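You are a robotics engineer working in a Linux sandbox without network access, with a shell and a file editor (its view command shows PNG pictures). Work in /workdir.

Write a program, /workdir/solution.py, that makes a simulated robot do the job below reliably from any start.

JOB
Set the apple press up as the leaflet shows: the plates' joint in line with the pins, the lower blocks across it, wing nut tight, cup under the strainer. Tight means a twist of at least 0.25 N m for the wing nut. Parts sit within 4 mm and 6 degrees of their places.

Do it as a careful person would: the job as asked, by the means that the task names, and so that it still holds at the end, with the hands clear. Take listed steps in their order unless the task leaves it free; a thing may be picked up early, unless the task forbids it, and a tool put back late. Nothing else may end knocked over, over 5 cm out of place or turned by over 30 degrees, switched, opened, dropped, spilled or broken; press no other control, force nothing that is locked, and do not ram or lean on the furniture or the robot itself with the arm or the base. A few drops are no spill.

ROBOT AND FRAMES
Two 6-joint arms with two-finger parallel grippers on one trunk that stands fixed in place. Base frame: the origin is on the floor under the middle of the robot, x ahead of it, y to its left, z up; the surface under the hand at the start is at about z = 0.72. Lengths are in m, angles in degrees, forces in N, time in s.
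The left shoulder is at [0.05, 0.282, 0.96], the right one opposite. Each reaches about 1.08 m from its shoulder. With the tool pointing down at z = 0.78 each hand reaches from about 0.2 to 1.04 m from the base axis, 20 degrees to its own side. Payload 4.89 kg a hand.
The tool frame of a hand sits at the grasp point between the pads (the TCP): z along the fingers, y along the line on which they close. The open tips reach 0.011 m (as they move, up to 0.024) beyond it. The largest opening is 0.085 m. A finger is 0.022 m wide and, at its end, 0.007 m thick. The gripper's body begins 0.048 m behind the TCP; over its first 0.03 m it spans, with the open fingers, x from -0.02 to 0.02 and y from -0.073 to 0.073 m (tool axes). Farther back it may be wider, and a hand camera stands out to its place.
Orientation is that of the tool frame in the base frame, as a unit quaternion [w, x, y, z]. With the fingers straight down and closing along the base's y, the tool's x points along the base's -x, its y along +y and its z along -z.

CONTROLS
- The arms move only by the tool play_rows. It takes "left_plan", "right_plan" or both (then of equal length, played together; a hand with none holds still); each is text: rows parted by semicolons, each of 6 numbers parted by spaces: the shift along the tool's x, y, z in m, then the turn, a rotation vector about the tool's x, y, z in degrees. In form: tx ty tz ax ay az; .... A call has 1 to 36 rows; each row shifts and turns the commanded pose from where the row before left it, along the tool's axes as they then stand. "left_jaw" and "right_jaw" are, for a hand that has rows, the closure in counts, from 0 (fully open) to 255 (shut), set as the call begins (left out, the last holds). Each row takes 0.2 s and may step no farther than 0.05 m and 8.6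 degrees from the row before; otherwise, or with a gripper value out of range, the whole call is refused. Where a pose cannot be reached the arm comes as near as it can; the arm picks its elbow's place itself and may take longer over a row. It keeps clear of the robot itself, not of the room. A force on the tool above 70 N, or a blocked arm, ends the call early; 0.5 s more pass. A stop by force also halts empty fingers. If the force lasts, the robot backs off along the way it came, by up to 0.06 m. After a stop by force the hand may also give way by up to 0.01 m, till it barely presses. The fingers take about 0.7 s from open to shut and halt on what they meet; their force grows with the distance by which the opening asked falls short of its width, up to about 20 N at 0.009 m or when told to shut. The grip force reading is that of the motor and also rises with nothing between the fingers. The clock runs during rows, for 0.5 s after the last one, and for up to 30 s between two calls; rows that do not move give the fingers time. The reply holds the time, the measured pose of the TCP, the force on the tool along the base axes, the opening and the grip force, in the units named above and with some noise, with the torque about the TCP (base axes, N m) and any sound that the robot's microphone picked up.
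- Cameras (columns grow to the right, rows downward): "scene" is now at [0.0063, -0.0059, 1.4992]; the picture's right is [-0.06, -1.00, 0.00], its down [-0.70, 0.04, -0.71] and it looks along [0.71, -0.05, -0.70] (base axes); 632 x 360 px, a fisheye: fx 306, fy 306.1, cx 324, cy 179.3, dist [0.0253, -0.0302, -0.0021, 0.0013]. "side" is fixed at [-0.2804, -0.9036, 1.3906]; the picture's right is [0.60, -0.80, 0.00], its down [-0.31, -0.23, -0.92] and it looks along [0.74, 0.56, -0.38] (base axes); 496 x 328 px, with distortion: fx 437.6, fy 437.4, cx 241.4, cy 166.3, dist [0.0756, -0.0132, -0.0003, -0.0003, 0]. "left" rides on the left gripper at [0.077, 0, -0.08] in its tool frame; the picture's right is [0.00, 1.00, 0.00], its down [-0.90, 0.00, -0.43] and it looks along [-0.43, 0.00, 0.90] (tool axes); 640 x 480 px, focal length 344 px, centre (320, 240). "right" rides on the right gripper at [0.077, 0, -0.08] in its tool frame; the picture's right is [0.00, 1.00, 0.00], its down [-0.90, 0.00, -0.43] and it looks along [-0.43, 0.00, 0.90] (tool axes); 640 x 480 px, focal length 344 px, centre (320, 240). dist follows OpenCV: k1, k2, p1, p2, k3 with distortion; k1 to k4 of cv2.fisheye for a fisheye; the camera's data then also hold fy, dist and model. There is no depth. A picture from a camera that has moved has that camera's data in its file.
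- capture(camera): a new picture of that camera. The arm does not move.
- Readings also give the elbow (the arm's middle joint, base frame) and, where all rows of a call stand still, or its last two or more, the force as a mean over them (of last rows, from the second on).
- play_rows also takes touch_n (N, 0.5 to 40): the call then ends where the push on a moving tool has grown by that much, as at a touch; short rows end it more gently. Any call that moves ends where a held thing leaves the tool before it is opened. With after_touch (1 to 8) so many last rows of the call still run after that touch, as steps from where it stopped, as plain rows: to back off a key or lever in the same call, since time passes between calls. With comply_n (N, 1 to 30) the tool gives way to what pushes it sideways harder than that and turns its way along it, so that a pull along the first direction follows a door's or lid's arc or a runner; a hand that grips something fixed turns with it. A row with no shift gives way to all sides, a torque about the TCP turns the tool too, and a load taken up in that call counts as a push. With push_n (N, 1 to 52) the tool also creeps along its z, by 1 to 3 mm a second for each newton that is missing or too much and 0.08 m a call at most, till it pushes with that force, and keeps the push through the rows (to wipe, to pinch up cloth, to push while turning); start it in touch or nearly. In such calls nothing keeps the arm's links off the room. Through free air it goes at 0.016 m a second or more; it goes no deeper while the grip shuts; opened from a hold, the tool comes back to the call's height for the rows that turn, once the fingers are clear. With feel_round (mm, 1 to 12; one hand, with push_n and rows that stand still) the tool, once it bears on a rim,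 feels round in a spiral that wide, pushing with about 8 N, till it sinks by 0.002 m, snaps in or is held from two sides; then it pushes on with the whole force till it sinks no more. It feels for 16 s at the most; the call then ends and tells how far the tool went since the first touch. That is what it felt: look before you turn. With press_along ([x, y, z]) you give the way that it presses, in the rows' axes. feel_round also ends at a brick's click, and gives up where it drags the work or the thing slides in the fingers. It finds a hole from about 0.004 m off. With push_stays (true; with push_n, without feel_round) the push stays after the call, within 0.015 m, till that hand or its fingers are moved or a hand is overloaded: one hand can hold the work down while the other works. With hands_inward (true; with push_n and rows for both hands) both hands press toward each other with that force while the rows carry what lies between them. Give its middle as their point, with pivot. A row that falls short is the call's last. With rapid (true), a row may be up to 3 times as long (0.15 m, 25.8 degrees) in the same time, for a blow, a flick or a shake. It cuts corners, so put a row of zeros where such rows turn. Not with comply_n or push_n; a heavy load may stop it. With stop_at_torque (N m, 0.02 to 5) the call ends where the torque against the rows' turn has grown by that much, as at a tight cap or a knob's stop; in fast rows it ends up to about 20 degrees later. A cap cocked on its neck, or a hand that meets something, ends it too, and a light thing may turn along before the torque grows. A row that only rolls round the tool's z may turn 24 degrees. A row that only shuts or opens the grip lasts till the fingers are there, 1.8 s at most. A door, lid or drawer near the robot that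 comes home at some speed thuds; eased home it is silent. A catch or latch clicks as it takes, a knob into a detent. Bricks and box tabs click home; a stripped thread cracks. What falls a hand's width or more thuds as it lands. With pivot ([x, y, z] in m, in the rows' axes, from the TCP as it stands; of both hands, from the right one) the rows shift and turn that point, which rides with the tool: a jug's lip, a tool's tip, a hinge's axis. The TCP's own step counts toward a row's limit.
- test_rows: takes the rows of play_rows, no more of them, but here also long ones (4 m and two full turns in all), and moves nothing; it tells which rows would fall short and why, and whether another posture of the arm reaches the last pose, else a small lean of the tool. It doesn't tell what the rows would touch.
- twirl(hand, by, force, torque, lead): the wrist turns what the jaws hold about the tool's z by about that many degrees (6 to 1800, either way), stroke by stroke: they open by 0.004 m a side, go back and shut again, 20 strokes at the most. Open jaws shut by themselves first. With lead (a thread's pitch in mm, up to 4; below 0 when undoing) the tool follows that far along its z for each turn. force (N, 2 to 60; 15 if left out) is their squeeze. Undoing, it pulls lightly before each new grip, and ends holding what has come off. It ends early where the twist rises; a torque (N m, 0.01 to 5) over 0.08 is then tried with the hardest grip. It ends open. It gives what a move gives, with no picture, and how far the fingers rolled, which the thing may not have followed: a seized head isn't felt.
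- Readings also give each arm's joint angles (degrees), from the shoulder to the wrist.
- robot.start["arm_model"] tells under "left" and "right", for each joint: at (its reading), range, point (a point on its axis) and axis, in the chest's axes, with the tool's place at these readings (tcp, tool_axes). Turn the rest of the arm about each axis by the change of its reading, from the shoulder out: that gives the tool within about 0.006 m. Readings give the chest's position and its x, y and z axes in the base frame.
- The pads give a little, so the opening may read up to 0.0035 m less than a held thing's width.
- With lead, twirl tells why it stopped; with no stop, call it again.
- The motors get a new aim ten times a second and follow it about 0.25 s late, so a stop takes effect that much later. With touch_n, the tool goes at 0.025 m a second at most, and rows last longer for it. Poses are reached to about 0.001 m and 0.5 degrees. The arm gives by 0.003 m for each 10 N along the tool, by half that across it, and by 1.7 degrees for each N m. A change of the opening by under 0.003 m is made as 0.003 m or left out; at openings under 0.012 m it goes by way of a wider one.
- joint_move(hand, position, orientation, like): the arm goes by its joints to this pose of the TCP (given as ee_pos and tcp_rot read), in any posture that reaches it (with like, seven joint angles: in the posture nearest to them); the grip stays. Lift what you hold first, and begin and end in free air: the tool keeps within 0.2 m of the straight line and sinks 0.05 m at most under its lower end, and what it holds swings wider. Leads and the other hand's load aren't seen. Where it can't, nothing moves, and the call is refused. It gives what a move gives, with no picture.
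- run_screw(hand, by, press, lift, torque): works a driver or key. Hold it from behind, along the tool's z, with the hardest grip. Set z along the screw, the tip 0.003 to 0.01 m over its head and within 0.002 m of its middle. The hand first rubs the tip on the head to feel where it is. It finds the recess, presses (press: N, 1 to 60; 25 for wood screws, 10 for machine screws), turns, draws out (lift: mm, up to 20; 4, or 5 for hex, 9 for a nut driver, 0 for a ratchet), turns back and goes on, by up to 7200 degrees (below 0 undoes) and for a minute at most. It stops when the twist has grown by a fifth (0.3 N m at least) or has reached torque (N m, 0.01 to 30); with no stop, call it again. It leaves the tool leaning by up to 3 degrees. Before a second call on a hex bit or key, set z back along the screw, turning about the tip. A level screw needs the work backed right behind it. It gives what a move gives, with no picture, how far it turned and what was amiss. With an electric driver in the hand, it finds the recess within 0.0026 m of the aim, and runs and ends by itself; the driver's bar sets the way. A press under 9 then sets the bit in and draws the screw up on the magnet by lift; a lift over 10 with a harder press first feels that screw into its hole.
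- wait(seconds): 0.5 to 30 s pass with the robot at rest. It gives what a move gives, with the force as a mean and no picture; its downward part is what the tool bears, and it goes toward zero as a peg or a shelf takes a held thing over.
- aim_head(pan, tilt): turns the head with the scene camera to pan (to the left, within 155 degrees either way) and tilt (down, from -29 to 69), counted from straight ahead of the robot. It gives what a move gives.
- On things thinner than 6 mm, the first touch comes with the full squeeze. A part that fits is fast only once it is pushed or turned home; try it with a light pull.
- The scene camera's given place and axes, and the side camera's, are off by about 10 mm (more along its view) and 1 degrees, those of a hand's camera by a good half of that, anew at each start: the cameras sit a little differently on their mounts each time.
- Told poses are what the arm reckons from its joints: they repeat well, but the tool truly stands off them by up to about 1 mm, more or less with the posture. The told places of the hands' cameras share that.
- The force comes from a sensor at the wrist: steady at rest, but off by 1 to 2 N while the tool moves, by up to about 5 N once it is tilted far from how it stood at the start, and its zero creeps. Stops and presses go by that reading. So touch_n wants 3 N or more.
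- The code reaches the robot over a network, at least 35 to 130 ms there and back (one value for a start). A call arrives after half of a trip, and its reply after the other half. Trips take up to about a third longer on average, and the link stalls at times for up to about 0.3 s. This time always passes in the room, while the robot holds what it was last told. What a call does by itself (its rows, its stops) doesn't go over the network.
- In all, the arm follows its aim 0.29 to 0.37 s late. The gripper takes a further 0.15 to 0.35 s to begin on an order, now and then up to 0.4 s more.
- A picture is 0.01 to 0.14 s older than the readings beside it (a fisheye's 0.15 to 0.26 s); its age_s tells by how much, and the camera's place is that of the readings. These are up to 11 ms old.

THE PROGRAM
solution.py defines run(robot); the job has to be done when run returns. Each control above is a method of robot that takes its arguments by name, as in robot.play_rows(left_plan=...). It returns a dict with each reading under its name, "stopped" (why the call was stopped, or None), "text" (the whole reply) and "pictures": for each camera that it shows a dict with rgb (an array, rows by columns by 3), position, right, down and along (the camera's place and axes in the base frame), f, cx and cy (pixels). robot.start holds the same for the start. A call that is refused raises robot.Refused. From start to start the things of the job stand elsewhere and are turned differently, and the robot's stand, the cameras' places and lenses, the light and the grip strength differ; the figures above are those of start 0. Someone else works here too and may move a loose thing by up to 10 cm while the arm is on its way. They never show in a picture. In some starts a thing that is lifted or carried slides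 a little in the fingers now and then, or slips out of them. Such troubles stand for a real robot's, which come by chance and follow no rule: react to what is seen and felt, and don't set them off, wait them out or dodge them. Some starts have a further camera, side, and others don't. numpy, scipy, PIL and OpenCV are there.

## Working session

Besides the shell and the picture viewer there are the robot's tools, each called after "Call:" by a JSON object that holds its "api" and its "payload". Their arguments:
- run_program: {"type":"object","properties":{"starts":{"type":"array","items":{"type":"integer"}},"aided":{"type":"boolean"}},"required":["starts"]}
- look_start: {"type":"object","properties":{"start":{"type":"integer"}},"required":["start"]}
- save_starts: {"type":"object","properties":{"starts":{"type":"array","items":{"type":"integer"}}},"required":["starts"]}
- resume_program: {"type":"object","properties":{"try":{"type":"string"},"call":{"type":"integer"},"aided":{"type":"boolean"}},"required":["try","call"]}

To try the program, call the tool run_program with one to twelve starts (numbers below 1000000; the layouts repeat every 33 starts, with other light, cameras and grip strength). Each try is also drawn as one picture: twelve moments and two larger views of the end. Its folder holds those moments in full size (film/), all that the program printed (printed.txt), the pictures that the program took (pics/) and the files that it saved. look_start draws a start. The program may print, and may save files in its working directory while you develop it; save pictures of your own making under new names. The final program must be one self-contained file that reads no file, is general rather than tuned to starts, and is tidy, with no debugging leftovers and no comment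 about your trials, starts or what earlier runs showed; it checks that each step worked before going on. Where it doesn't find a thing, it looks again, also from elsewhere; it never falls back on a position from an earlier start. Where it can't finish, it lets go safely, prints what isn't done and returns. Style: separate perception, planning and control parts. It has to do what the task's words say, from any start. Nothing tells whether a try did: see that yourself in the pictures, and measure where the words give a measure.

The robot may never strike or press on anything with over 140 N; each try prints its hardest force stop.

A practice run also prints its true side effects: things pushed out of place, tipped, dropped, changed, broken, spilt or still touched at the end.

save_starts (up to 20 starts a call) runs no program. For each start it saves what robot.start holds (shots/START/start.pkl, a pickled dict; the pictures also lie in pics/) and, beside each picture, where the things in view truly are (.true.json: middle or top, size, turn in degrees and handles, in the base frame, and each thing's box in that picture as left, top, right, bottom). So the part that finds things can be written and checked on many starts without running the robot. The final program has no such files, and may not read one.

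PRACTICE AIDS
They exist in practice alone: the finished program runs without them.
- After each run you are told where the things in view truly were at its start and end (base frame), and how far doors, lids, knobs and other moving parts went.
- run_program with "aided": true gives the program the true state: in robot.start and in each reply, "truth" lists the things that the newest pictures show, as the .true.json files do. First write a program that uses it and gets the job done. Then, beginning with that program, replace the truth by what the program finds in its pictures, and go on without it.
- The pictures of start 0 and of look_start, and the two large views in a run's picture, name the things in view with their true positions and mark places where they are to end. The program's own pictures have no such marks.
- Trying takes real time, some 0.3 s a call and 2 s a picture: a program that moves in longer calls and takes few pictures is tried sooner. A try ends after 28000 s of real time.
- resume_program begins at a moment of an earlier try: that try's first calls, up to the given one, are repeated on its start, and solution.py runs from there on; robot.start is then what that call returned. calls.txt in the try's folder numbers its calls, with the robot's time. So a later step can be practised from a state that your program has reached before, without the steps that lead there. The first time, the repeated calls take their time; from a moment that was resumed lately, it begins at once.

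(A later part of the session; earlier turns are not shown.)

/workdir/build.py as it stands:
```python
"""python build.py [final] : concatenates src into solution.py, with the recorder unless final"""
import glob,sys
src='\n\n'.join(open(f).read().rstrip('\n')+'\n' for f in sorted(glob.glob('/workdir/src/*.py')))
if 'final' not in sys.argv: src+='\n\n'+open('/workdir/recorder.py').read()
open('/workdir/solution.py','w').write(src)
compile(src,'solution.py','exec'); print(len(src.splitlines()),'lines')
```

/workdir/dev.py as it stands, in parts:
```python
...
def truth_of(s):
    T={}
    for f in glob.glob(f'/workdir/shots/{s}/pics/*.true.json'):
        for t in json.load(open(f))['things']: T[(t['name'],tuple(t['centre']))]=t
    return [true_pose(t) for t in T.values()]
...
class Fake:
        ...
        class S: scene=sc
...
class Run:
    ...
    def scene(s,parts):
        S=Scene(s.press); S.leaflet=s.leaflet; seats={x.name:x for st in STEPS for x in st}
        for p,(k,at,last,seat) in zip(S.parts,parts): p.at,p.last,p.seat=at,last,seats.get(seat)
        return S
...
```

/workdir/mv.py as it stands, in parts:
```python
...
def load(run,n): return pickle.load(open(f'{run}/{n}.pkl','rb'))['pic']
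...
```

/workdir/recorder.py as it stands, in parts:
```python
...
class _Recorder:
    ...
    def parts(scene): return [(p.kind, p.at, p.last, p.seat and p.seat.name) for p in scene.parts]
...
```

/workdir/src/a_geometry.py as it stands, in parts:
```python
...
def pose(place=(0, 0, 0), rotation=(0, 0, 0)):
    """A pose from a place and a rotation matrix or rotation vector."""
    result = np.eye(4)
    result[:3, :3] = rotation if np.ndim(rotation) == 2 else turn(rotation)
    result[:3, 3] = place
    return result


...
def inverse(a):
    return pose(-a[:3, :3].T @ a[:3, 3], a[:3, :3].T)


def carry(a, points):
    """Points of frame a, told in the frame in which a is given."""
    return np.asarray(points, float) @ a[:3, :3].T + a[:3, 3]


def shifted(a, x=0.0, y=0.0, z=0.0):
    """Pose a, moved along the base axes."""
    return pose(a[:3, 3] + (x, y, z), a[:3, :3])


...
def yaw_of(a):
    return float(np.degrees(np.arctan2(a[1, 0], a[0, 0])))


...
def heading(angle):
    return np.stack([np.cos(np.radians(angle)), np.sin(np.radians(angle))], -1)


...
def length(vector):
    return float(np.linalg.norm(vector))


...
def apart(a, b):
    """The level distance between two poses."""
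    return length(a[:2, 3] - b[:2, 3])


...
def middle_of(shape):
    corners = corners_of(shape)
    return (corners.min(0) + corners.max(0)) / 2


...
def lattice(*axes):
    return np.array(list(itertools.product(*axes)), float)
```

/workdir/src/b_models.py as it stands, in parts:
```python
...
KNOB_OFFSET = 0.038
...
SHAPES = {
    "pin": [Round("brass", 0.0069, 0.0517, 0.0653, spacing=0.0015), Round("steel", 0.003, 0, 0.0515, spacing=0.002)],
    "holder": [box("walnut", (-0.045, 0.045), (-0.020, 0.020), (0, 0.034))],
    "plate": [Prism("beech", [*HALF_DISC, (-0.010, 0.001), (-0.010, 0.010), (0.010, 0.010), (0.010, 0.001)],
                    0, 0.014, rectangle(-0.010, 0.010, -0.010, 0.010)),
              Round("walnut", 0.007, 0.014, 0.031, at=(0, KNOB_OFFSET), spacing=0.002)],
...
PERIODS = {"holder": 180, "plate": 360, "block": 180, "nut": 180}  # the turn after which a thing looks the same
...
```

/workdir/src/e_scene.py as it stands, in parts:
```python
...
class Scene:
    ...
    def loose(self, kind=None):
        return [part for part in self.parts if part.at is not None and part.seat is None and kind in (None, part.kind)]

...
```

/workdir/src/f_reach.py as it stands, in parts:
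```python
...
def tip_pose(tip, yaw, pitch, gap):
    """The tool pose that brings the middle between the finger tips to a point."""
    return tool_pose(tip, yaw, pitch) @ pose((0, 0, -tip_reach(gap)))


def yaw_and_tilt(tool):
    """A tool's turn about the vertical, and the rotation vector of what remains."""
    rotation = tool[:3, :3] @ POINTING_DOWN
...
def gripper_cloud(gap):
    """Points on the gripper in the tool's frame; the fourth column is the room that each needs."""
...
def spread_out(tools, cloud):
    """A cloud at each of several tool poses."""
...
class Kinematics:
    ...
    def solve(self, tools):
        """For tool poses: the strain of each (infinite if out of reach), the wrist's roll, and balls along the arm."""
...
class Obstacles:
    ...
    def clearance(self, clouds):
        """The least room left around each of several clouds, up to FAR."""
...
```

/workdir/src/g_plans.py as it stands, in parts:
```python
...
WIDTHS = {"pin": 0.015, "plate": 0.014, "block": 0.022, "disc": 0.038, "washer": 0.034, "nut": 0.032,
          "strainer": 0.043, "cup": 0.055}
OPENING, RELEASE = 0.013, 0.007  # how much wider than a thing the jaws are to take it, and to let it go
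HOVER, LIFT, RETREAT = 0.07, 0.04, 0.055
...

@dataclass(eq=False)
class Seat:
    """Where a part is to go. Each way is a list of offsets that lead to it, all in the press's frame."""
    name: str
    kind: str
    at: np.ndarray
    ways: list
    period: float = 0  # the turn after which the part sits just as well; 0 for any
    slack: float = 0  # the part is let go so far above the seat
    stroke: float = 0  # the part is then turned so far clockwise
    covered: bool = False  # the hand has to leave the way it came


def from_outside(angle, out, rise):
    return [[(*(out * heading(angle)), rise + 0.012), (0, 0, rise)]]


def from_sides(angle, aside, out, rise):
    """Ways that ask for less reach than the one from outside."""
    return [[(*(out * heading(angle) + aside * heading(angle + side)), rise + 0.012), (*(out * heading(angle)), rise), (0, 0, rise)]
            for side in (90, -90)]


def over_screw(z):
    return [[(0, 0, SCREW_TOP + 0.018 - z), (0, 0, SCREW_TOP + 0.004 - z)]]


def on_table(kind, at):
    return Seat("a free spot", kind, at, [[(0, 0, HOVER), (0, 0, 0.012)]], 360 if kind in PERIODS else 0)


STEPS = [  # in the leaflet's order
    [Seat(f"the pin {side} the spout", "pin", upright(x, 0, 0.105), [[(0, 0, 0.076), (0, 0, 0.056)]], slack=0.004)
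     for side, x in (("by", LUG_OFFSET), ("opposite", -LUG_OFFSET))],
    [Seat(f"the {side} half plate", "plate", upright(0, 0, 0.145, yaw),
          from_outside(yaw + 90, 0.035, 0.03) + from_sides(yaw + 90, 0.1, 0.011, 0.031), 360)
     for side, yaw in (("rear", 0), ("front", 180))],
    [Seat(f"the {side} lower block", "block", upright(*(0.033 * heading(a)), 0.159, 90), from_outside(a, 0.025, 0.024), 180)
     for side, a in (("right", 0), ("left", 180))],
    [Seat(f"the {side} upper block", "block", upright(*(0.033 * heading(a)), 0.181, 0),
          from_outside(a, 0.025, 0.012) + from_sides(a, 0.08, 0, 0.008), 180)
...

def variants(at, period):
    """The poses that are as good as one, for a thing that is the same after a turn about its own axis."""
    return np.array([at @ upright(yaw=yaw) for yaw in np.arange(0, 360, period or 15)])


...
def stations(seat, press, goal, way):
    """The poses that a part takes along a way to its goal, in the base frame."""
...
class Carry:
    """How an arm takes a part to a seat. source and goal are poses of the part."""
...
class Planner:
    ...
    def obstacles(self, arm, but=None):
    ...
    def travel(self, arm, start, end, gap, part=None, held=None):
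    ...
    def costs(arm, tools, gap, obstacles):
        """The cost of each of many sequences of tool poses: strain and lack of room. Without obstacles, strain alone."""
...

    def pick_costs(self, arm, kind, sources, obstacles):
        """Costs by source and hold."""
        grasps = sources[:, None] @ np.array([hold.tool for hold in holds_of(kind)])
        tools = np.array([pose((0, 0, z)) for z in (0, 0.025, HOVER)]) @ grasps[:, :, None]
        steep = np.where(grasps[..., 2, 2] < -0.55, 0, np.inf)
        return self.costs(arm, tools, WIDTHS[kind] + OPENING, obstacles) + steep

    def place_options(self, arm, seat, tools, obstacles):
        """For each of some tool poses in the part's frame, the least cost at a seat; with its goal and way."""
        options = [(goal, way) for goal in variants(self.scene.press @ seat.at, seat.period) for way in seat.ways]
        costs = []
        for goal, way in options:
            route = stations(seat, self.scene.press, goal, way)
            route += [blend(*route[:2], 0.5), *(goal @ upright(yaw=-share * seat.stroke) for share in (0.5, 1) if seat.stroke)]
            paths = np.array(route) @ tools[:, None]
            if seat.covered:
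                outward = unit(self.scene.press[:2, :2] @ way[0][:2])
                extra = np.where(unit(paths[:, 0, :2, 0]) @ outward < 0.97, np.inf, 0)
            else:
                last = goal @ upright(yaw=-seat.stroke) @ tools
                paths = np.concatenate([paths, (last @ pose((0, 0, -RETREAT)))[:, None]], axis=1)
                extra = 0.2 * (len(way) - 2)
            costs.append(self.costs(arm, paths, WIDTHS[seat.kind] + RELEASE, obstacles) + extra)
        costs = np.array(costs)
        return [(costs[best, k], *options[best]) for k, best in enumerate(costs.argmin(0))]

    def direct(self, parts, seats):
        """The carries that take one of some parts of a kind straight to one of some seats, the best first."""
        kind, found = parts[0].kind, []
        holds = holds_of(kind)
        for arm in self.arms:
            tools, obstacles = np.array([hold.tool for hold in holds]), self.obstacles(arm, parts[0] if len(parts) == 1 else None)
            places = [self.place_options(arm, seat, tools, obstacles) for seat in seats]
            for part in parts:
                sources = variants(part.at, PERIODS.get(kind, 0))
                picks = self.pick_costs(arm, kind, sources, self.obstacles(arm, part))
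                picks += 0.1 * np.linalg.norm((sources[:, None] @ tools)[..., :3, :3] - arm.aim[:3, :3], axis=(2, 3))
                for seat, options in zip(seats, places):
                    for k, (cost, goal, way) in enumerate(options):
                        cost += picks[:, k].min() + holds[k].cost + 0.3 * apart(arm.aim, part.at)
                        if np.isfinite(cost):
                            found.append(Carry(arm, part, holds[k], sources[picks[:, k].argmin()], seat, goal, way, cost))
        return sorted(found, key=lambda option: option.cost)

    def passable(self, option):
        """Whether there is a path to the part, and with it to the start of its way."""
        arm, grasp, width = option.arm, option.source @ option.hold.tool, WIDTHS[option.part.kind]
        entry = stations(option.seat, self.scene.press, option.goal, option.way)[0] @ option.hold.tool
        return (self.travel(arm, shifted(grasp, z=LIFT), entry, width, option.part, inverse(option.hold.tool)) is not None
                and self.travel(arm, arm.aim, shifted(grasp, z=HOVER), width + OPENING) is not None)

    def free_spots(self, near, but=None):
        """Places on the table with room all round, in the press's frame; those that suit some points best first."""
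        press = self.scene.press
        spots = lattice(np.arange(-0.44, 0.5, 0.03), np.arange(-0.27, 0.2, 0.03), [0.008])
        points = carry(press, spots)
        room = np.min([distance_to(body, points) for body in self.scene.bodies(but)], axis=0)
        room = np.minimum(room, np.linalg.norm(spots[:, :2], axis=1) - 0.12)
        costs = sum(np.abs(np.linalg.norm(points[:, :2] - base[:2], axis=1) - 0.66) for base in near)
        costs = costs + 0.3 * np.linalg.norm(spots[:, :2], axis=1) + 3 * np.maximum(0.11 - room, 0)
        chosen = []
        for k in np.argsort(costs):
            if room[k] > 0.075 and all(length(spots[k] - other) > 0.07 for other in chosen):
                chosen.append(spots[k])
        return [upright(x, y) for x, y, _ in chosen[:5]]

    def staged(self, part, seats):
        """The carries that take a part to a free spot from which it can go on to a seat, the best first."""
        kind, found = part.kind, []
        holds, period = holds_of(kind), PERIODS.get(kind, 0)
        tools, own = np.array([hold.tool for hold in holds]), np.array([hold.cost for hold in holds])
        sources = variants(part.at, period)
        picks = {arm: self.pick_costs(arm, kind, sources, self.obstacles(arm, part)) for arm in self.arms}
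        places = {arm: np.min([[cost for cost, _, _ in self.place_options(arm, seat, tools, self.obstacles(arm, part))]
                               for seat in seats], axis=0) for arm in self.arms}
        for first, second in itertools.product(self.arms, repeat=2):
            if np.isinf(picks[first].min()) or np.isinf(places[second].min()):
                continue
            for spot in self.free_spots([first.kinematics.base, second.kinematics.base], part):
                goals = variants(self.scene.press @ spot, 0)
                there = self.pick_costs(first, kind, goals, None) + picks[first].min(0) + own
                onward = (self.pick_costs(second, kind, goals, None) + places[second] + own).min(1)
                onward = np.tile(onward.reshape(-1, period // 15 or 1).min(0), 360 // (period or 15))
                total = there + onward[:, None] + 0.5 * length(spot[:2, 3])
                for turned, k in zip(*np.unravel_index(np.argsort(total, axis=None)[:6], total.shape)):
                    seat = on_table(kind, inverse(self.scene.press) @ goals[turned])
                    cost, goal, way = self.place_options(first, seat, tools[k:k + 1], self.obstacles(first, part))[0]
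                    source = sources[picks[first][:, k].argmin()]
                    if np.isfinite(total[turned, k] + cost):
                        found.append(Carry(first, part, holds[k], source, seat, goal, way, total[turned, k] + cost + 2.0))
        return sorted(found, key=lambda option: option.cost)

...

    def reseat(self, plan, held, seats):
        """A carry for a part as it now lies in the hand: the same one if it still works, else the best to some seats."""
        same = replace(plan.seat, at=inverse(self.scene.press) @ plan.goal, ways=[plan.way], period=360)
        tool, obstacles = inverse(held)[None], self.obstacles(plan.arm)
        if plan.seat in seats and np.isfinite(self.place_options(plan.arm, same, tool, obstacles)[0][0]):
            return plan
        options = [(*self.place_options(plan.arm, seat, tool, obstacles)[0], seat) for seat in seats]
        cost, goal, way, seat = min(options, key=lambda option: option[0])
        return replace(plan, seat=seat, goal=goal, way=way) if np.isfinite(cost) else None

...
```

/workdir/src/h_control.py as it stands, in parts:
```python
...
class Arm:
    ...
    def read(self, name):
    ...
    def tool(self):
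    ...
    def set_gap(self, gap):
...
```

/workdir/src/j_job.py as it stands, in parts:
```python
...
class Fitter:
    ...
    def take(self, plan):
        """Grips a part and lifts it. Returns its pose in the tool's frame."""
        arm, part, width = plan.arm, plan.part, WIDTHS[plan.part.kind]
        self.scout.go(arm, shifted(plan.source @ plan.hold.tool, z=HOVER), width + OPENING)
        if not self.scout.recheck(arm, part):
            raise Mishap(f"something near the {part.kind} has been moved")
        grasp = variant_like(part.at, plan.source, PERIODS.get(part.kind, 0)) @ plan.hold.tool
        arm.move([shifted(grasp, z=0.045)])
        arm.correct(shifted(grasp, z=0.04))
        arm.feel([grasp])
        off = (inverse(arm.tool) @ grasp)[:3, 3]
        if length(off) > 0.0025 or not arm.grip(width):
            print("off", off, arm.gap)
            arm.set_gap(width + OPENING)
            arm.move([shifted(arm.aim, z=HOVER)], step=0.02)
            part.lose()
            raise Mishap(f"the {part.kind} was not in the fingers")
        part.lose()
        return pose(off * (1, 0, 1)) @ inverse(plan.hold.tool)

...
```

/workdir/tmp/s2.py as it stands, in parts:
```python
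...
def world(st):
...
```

```bash
cd /workdir && cat > tmp/b4.py <<'EOF'
import sys; sys.path.insert(0,'/workdir')
from dev import *
R=pickle.load(open('/workdir/tmp/rough.pkl','rb'))
rows=[]
for st in range(33):
    P=R[st][0]
    for k,t in truth_of(st):
        if k=='leaflet': continue
        c=carry(t,middle_of(SHAPES[k])); l=carry(inverse(P),c)
        rows.append((min(np.hypot(c[0]-.06,c[1]-s*.42) for s in(1,-1)),st,k,c[:2].round(3),l[:2].round(3),np.hypot(*c[:2]).round(3)))
rows.sort(key=lambda r:-r[0])
for r in rows[:28]: print(round(r[0],3),*r[1:])
print(max(r[-1] for r in rows))
EOF
python tmp/b4.py; sleep 200; cat tmp/s2a.log tmp/s2b.log | sort -n | tail -13
```

```text
1.062 11 plate [1.053 0.044] [-0.164  0.249] 1.054
1.044 27 disc [ 1.023 -0.018] [-0.038  0.179] 1.023
1.033 18 plate [1.043 0.103] [-0.167  0.183] 1.048
1.028 12 plate [1.07  0.226] [-0.226  0.242] 1.094
1.022 19 disc [1.036 0.118] [-0.19   0.208] 1.043
1.018 8 disc [1.028 0.104] [-0.224  0.248] 1.033
1.015 7 plate [ 0.988 -0.01 ] [-0.046  0.176] 0.988
1.014 10 disc [1.022 0.101] [-0.101  0.25 ] 1.027
1.011 24 plate [1.039 0.166] [-0.07   0.203] 1.052
1.007 9 plate [1.054 0.256] [-0.144  0.274] 1.085
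1.001 23 plate [1.02  0.135] [-0.151  0.2  ] 1.029
0.997 22 block [0.982 0.04 ] [ 0.621 -0.007] 0.983
0.987 30 disc [1.012 0.159] [-0.103  0.216] 1.024
0.986 26 plate [1.008 0.148] [-0.156  0.148] 1.019
0.986 14 plate [0.956 0.008] [-0.088  0.176] 0.956
0.986 31 disc [1.042 0.334] [-0.326  0.262] 1.094
0.972 29 block [ 1.019 -0.578] [0.522 0.167] 1.172
0.964 17 disc [0.984 0.144] [-0.08   0.204] 0.994
0.961 5 plate [0.993 0.19 ] [-0.254  0.093] 1.011
0.961 31 plate [0.997 0.208] [-0.2    0.217] 1.018
0.958 9 cup [ 0.986 -0.174] [0.286 0.206] 1.001
0.948 20 strainer [ 0.92  -0.021] [0.261 0.18 ] 0.92
0.941 13 plate [0.986 0.252] [-0.188  0.174] 1.018
0.939 4 plate [0.929 0.063] [-0.063  0.189] 0.931
0.939 28 plate [0.955 0.136] [-0.168  0.175] 0.965
0.934 27 plate [0.963 0.182] [-0.238  0.119] 0.98
0.934 29 disc [0.969 0.207] [-0.263  0.117] 0.991
0.929 3 disc [0.989 0.399] [-0.399  0.161] 1.066
1.172
19 32s pinL10:1.3 pinL30:2.7 plaR10:0.8 plaR40:3.3 bloR20:1.9 bloR20:2.0 bloR0:1.1 bloR10:1.7 disL40:2.0 wasR10:1.2 nutR10:0.4 crank[26, 10] strR0:1.3 cupR30:1.5
20 40s pinL12:1.4 pinL12:1.6 plaL10:0.3 plaL0:1.0 bloL20:1.8 bloR20:2.0 bloR20:1.3 bloL0:1.5 disL0:0.3 wasL12:2.0 nutL0:0.5 crank[0, 26] strR20:1.8 cupR30:1.3
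21 52s pinL12:1.4 pinL10:1.5 plaL0:0.5 plaL10:1.0 bloR20:1.8 bloR20:2.0 bloR0:1.3 bloR10:1.3 disL0:0.3 wasL10:1.1 nutR0:0.2 crank[0, 10] strR0:1.3 cupR30:1.4
22 27s pin:none plaL0:0.5 plaL0:1.0 bloL20:1.7 bloL20:1.8 bloL10:1.5 bloL40:3.2 disL0:0.3 wasL12:1.3 nutL12:0.8 crank[0, None] strL12:1.5 cupL30:1.9
23 34s pinL10:1.3 pinL20:2.2 plaL30:1.0 plaR40:3.1 bloR20:1.8 bloR20:1.9 bloR10:1.4 bloR10:1.8 disL10:0.4 wasR10:1.2 nutR10:0.5 crank[18, 10] strR0:1.3 cupR30:1.5
24 36s pinL10:1.5 pinL10:1.9 plaL0:1.3 pla>>L30:5.8 plaL0:2.3 bloR20:1.8 bloR30:2.3 bloR20:1.5 bloR30:2.9 disL10:0.4 wasL10:1.1 nutR30:1.3 crank[10, 26] strR0:1.4 cupR30:1.3
25 49s pinL10:1.3 pinL12:1.6 plaL10:0.4 plaL0:1.2 bloR20:1.7 bloR20:2.0 bloR0:1.0 bloR0:1.4 disL0:0.3 wasR10:1.2 nutR0:0.2 crank[0, 0] strR0:1.4 cupR30:1.4
26 31s pinL20:1.4 pinL20:2.5 plaL10:0.4 pla>>L30:6.1 plaR40:3.5 bloR20:1.8 bloR20:1.9 bloR10:1.2 bloR30:2.4 disL20:0.7 wasL20:1.4 nutL20:0.9 crank[18, 18] strR0:1.3 cupR30:1.4
27 27s pinL20:1.4 pin:none plaL10:1.0 pla>>L20:5.3 plaR40:3.3 bloR20:1.8 bloR20:1.7 bloR0:1.1 bloR20:1.9 DISC:NOWAY wasR10:1.1 nutR10:0.5 crank[26, 18] strR0:1.3 cupR30:1.5
28 47s pinL10:1.4 pinR10:1.6 plaL10:0.6 pla>>L10:2.9 plaR0:1.0 bloR20:1.7 bloR20:1.8 bloR10:1.1 bloR10:1.1 disL10:0.4 wasR10:1.2 NUT:NOWAY crank[10, 10] strR0:1.3 cupR30:1.5
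29 28s pinL20:1.4 pinL30:2.7 plaL10:0.5 plaL48:3.6 bloR20:1.8 bloR20:1.7 bloR10:1.1 bloR20:1.8 disL20:0.7 wasR10:1.1 nutR10:0.5 crank[26, 18] strR0:1.4 cupR30:1.4
30 31s pinL10:1.4 pinL10:1.7 plaL10:0.4 plaL0:1.2 bloR20:1.8 bloR20:1.8 bloR10:1.1 bloL10:1.5 disL30:1.1 wasL10:1.1 nutL0:0.4 crank[10, 18] strR0:1.4 cupR30:1.4
31 41s pinL10:1.4 pinL10:1.7 plaL0:1.0 plaL20:1.7 bloR20:1.8 bloR20:1.6 bloR0:1.2 bloR10:1.4 disL30:1.3 wasL10:1.2 nutR20:1.2 crank[10, 10] strR0:1.4 cupR30:1.5
```

```bash
cd /workdir && cat > tmp/b5.py <<'EOF'
import sys; sys.path.insert(0,'/workdir/tmp')
from s2 import *
def holdpose(kind,yaw,pitch,lead,lowest):
    x,y=(0,KNOB_OFFSET) if kind=='plate' else (0,0)
    return tip_pose((*(np.array([x,y])+lead*heading(yaw)),lowest+0.011*abs(np.sin(np.radians(pitch)))),yaw,pitch,WIDTHS[kind])
LOW={'plate':.016,'disc':.0078,'nut':.005,'washer':.0018}
for st,kind in ((2,'plate'),(7,'plate'),(27,'disc'),(28,'nut'),(11,'plate'),(18,'plate')):
    sc=world(st); S=sc.scene; P=sc.planner
    part=max(S.loose(kind),key=lambda p:p.at[0,3]); print(st,kind,part.at[:2,3].round(3),round(yaw_of(part.at)),(inverse(S.press)@part.at)[:2,3].round(3),'leaflet',None if S.leaflet is None else (inverse(S.press)@S.leaflet)[:2,3].round(3))
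    for a in sc.arms:
        opts=lattice(np.arange(0,360,5 if kind!='nut' else 180),np.arange(-25,66,5),(0,.005,.009),(0,.004))
        G=np.array([part.at@holdpose(kind,y,p,l,LOW[kind]+h) for y,p,l,h in opts])
        for mode in('up','axis'):
            T=np.array([[g,shifted(g,z=.02) if mode=='up' else g@pose((0,0,-.02)),shifted(g,z=HOVER) if mode=='up' else shifted(g@pose((0,0,-.05)),z=.02)] for g in G])
            c0=P.costs(a,T,0,None); ok=np.flatnonzero(np.isfinite(c0))
            if not len(ok): print('  ',a.hand,mode,'unreachable'); continue
            O=P.obstacles(a,part); fl=T[ok].reshape(-1,4,4)
            g=np.concatenate([O.clearance(spread_out(f,gripper_cloud(WIDTHS[kind]+OPENING))) for f in np.array_split(fl,len(fl)//200+1)]).reshape(-1,3).min(1)
            b=O.clearance(a.kinematics.solve(fl)[2]).reshape(-1,3).min(1)
            for extra in(0,.015):
                m=np.minimum(g,b+extra); k=m.argmax(); y,t=yaw_and_tilt(G[ok[k]])
                print('  ',a.hand,mode,extra,len(ok),'free',(m>0).sum(),'best',round(g[k]*1e3,1),round(b[k]*1e3,1),'yaw',round(y),opts[ok[k]][1:],c0[ok[k]].round(1))
EOF
python tmp/b5.py; tail -1 tmp/s2a.log
```

```text
2 plate [0.908 0.022] 143 [-0.022  0.176] leaflet [0.38 0.26]
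   left up 0 2967 free 33 best 11.7 12.0 yaw -107 [50.     0.     0.004] 2.4
   left up 0.015 2967 free 35 best 11.7 12.0 yaw -107 [50.     0.     0.004] 2.4
   left axis 0 3041 free 28 best 9.9 12.0 yaw -107 [50.     0.005  0.   ] 2.8
   left axis 0.015 3041 free 30 best 9.9 12.0 yaw -107 [50.     0.005  0.   ] 2.8
   right up 0 3229 free 23 best 6.9 12.0 yaw -72 [-25.      0.009   0.004] 2.1
   right up 0.015 3229 free 38 best 6.9 12.0 yaw -72 [-25.      0.009   0.004] 2.1
   right axis 0 3221 free 15 best 6.9 12.0 yaw -72 [-25.      0.009   0.004] 2.0
   right axis 0.015 3221 free 29 best 6.9 12.0 yaw -72 [-25.      0.009   0.004] 2.0
7 plate [1.012 0.012] 133 [-0.068  0.2  ] leaflet [0.276 0.404]
   left up 0 861 free 25 best 12.0 12.0 yaw -77 [50.     0.     0.004] 2.3
   left up 0.015 861 free 26 best 12.0 12.0 yaw -77 [50.     0.     0.004] 2.3
   left axis 0 868 free 25 best 12.0 12.0 yaw -77 [50.     0.     0.004] 2.3
   left axis 0.015 868 free 26 best 12.0 12.0 yaw -77 [50.     0.     0.004] 2.3
   right up 0 1055 free 0 best -4.9 -2.0 yaw 73 [40.     0.     0.004] 1.2
   right up 0.015 1055 free 0 best -4.2 -8.8 yaw -132 [-25.      0.005   0.004] 1.8
   right axis 0 1068 free 0 best -4.8 -2.0 yaw 73 [40.     0.     0.004] 1.2
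   right axis 0.015 1068 free 0 best -4.8 -2.0 yaw 73 [40.     0.     0.004] 1.2
27 disc [ 1.023 -0.018] -77 [-0.038  0.179] leaflet [0.292 0.3  ]
   left up 0 315 free 0 best -5.7 12.0 yaw -47 [45.     0.005  0.   ] 2.3
   left up 0.015 315 free 0 best -5.7 12.0 yaw -47 [45.     0.005  0.   ] 2.3
   left axis 0 315 free 0 best -6.1 12.0 yaw -47 [45.  0.  0.] 1.5
   left axis 0.015 315 free 0 best -6.1 12.0 yaw -47 [45.  0.  0.] 1.5
   right up 0 500 free 0 best -8.0 -16.7 yaw 63 [50.     0.     0.004] 2.5
   right up 0.015 500 free 0 best -8.0 -16.7 yaw 63 [50.     0.     0.004] 2.5
   right axis 0 500 free 0 best -9.0 -16.7 yaw 63 [50.     0.     0.004] 2.5
   right axis 0.015 500 free 0 best -9.0 -16.7 yaw 63 [50.     0.     0.004] 2.5
28 nut [ 0.91 -0.21] 80 [0.178 0.13 ] leaflet [0.22  0.356]
   left up unreachable
   left axis unreachable
   right up 0 147 free 0 best -0.3 12.0 yaw 80 [0.    0.    0.004] 0.2
   right up 0.015 147 free 0 best -0.3 12.0 yaw 80 [0.    0.    0.004] 0.2
   right axis 0 140 free 0 best -0.3 12.0 yaw 80 [0.    0.    0.004] 0.2
   right axis 0.015 140 free 0 best -0.3 12.0 yaw 80 [0.    0.    0.004] 0.2
11 plate [1.03  0.067] -136 [-0.187  0.226] leaflet [0.348 0.316]
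   left up 0 223 free 59 best 12.0 12.0 yaw -46 [50.     0.     0.004] 2.1
   left up 0.015 223 free 85 best 12.0 12.0 yaw -46 [50.     0.     0.004] 2.1
   left axis 0 223 free 59 best 12.0 12.0 yaw -46 [50.     0.     0.004] 2.1
   left axis 0.015 223 free 84 best 12.0 12.0 yaw -46 [50.     0.     0.004] 2.1
   right up unreachable
   right axis unreachable
18 plate [1.011 0.11 ] -102 [-0.174  0.151] leaflet [0.244 0.356]
   left up 0 607 free 338 best 12.0 12.0 yaw -62 [50.     0.     0.004] 2.5
   left up 0.015 607 free 358 best 12.0 12.0 yaw -62 [50.     0.     0.004] 2.5
   left axis 0 607 free 338 best 12.0 12.0 yaw -62 [50.     0.     0.004] 2.5
   left axis 0.015 607 free 350 best 12.0 12.0 yaw -62 [50.     0.     0.004] 2.5
   right up unreachable
   right axis unreachable
32 28s pinL10:1.4 pinL20:2.2 plaL10:0.2 pla>>L0:4.9 plaL40:2.9 bloR20:1.8 bloR20:1.7 bloR10:1.2 bloR20:1.8 disL10:0.4 wasR10:1.2 nutR10:0.7 crank[18, 18] strR0:1.3 cupR30:1.4
```

```bash
cd /workdir && python - <<'EOF'
s=open('src/g_plans.py').read()
old=s[s.index('@dataclass\nclass Hold:'):s.index('def variants(at, period):')]
new='''@dataclass
class Hold:
    tool: np.ndarray  # in the part's frame
    contact: np.ndarray
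    cost: float
    gap: float  # the opening with which the hand comes down


@cache
def holds_of(kind, cramped=False):
    """The ways to hold a kind of part, but for those that follow from its symmetry.

    The set for cramped places is finer, leans farther, and comes down with a narrower opening.
    """
    gap = WIDTHS[kind] + (RELEASE if cramped else OPENING)

    def hold(x, y, lowest, yaw, pitch, lead=0.007, cost=0.0):
        ahead = np.array([x, y]) + lead * np.clip(pitch / 25, -1, 1) * heading(yaw)
        tip = (*ahead, lowest + 0.011 * abs(np.sin(np.radians(pitch))))
        return Hold(tip_pose(tip, yaw, pitch, WIDTHS[kind]), np.array([x, y, lowest + 0.005]),
                    cost + (pitch / (32 if pitch > 0 or cramped else 22)) ** 2, gap)

    pitches = range(-60, 61, 6) if cramped else (-25, -12, 0, 10, 20, 30, 40, 48)
    heights = GRIP_HEIGHTS[kind] if cramped or kind in ("pin", "cup") else GRIP_HEIGHTS[kind][:1]
    yaws = (0, 5, 10) if cramped else (0,)
    if kind == "pin":
        standing = [hold(0, 0, z, yaw, pitch, 0.005, 85 * (z - heights[0])) for z in heights for yaw in yaws for pitch in pitches]
        return standing + [Hold(tip_pose((x, 0, z), 0, pitch, WIDTHS[kind]), np.array([0, 0, 0.058]), (pitch / 32) ** 2, gap)
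                           for x, z, pitch in ((-0.002, 0.052, 42), (-0.001, 0.0525, 52), (0.0005, 0.054, 62))]
    if kind == "plate":
        return [hold(0, KNOB_OFFSET, z, yaw + step, pitch, 0.005)
                for z in heights for yaw in yaws for step in range(0, 360, 15) for pitch in (*pitches, 55)]
    if kind == "block":
        return [hold(x, 0, z, 0, pitch, 0, 0.4 * (x / 0.03) ** 2) for z in heights for x in np.arange(-0.033, 0.034, 0.0055)
                for pitch in (*pitches, 55) if abs(x - 0.008 * np.tan(np.radians(pitch))) < 0.0345]
    if kind == "cup":
        return [hold(0, 0, z, yaw, pitch, 0.009, -0.5 * (pitch / 32) ** 2)
                for z in heights for yaw in yaws for pitch in (*pitches, 56) if cramped or pitch >= 0]
    if kind == "nut" and cramped:
        yaws = (-15, 0, 15)
    return [hold(0, 0, z, yaw, pitch) for z in heights for yaw in yaws for pitch in pitches]


def tools_of(holds):
    return np.array([hold.tool for hold in holds])


'''
s=s.replace(old,new)
s=s.replace('''OPENING, RELEASE = 0.013''','''GRIP_HEIGHTS = {  # how far down the fingers come beside a part; the usual height first
    "pin": (0.054, 0.0575), "plate": (0.016, 0.020), "block": (0.008, 0.012), "disc": (0.0078, 0.0105),
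    "washer": (0.0018,), "nut": (0.005, 0.0125), "strainer": (0.0138,), "cup": (0.016, 0.025)}
OPENING, RELEASE = 0.013''')
old=s[s.index('    def pick_costs('):s.index('    def place_options(')]
new='''    def pick_costs(self, arm, sources, holds, obstacles):
        """Costs by source and hold."""
        grasps = sources[:, None] @ tools_of(holds)
        tools = np.array([pose((0, 0, z)) for z in (0, 0.025, HOVER)]) @ grasps[:, :, None]
        steep = np.where(grasps[..., 2, 2] < -0.45, 0, np.inf)
        return self.costs(arm, tools, holds[0].gap, obstacles) + steep + [hold.cost for hold in holds]

    def cramped_holds(self, part):
        """The best of the finer holds by which either arm can take a part."""
        holds, sources, chosen = holds_of(part.kind, cramped=True), variants(part.at, PERIODS.get(part.kind, 0)), set()
        for arm in self.arms:
            costs = self.pick_costs(arm, sources, holds, self.obstacles(arm, part)).min(0)
            chosen.update(k for k in np.argsort(costs)[:30] if np.isfinite(costs[k]))
        return [holds[k] for k in sorted(chosen)]

'''
s=s.replace(old,new)
old=s[s.index('    def direct('):s.index('    def free_spots(')]
new='''    def direct(self, parts, seats, holds):
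        """The carries that take one of some parts of a kind straight to one of some seats, the best first."""
        tools, found = tools_of(holds), []
        for arm in self.arms:
            obstacles = self.obstacles(arm, parts[0] if len(parts) == 1 else None)
            places = [self.place_options(arm, seat, tools, obstacles) for seat in seats]
            for part in parts:
                sources = variants(part.at, PERIODS.get(part.kind, 0))
                picks = self.pick_costs(arm, sources, holds, self.obstacles(arm, part))
                picks += 0.1 * np.linalg.norm((sources[:, None] @ tools)[..., :3, :3] - arm.aim[:3, :3], axis=(2, 3))
                for seat, options in zip(seats, places):
                    for k, (cost, goal, way) in enumerate(options):
                        cost += picks[:, k].min() + 0.3 * apart(arm.aim, part.at)
                        if np.isfinite(cost):
                            found.append(Carry(arm, part, holds[k], sources[picks[:, k].argmin()], seat, goal, way, cost))
        return sorted(found, key=lambda option: option.cost)

    def passable(self, option):
        """Whether there is a path to the part, and with it to the start of its way."""
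        arm, part, hold = option.arm, option.part, option.hold
        grasp = option.source @ hold.tool
        entry = stations(option.seat, self.scene.press, option.goal, option.way)[0] @ hold.tool
        return (self.travel(arm, shifted(grasp, z=LIFT), entry, WIDTHS[part.kind], part, inverse(hold.tool)) is not None
                and self.travel(arm, arm.aim, shifted(grasp, z=HOVER), hold.gap) is not None)

'''
s=s.replace(old,new)
old=s[s.index('    def staged('):s.index('    def reseat(')]
new='''    def staged(self, part, seats, holds):
        """The carries that take a part to a free spot from which it can go on to a seat, the best first."""
        kind, found = part.kind, []
        usual, period = holds_of(kind), PERIODS.get(kind, 0)
        sources = variants(part.at, period)
        picks = {arm: self.pick_costs(arm, sources, holds, self.obstacles(arm, part)) for arm in self.arms}
        places = {arm: np.min([[cost for cost, _, _ in self.place_options(arm, seat, tools_of(usual), self.obstacles(arm, part))]
                               for seat in seats], axis=0) for arm in self.arms}
        for first, second in itertools.product(self.arms, repeat=2):
            if np.isinf(picks[first].min()) or np.isinf(places[second].min()):
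                continue
            for spot in self.free_spots([first.kinematics.base, second.kinematics.base], part):
                goals = variants(self.scene.press @ spot, 0)
                there = self.costs(first, (goals[:, None] @ tools_of(holds))[:, :, None], 0, None) + picks[first].min(0)
                onward = (self.pick_costs(second, goals, usual, None) + places[second]).min(1)
                onward = np.tile(onward.reshape(-1, period // 15 or 1).min(0), 360 // (period or 15))
                total = there + onward[:, None] + 0.5 * length(spot[:2, 3])
                for turned, k in zip(*np.unravel_index(np.argsort(total, axis=None)[:6], total.shape)):
                    seat = on_table(kind, inverse(self.scene.press) @ goals[turned])
                    cost, goal, way = self.place_options(first, seat, holds[k].tool[None], self.obstacles(first, part))[0]
                    source = sources[picks[first][:, k].argmin()]
                    if np.isfinite(total[turned, k] + cost):
                        found.append(Carry(first, part, holds[k], source, seat, goal, way, total[turned, k] + cost + 2.0))
        return sorted(found, key=lambda option: option.cost)

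    def best_carry(self, parts, seats, holds):
        best = next(filter(self.passable, self.direct(parts, seats, holds)[:25]), None)
        if (best is None or best.cost > 4.0) and parts[0].kind != "pin":
            options = [option for part in parts for option in self.staged(part, seats, holds)
                       if best is None or option.cost < best.cost]
            return next(filter(self.passable, sorted(options, key=lambda option: option.cost)[:25]), best)
        return best

    def next_carry(self, parts, seats):
        """The best way to bring one of some parts to one of some seats, or nearer to it; None if there is none."""
        best = self.best_carry(parts, seats, holds_of(parts[0].kind))
        for part in parts:
            if best is None and (holds := self.cramped_holds(part)):
                best = self.best_carry([part], seats, holds)
        return best

'''
s=s.replace(old,new)
open('src/g_plans.py','w').write(s)
s=open('src/j_job.py').read()
s=s.replace("z=HOVER), width + OPENING)","z=HOVER), plan.hold.gap)").replace("arm.set_gap(width + OPENING)","arm.set_gap(plan.hold.gap)")
open('src/j_job.py','w').write(s)
EOF
(python tmp/s2.py 2 7 > tmp/s2a.log 2>&1 &) ; python tmp/s2.py 27 28 > tmp/s2b.log 2>&1; sleep 45; cat tmp/s2a.log tmp/s2b.log
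```

```text
2 69s pinL10:1.3 pinL10:1.7 plaL10:0.4 pla>>R36:5.1 plaR0:0.4 bloR20:1.7 bloR20:1.8 bloR0:1.1 bloR10:1.3 disL0:0.3 wasR10:1.1 nutR0:0.6 crank[0, 0] strR0:1.4 cupR30:1.7
7 39s pinL10:1.3 pinL20:2.2 plaL12:1.2 pla>>L48:7.5 plaR0:1.7 bloR20:1.7 bloR20:1.8 bloR0:1.2 bloR10:1.4 disR0:0.3 wasR10:1.3 nutR10:0.7 crank[18, 10] strR0:1.4 cupR30:1.4
27 33s pinL20:1.4 pin:none plaL10:1.0 pla>>L20:5.3 plaR40:3.3 bloR20:1.8 bloR20:1.7 bloR0:1.1 bloR20:1.9 DISC:NOWAY wasR10:1.1 nutR10:0.5 crank[26, 18] strR0:1.3 cupR30:1.5
28 54s pinL10:1.3 pinR10:1.6 plaL10:0.6 pla>>L10:2.9 plaR0:1.0 bloR20:1.7 bloR20:1.8 bloR10:1.1 bloR10:1.1 disL10:0.4 wasR10:1.2 nutR0:1.4 crank[10, 10] strR0:1.4 cupR30:1.5
```

```bash
cd /workdir && python build.py
```

```text
2014 lines
```

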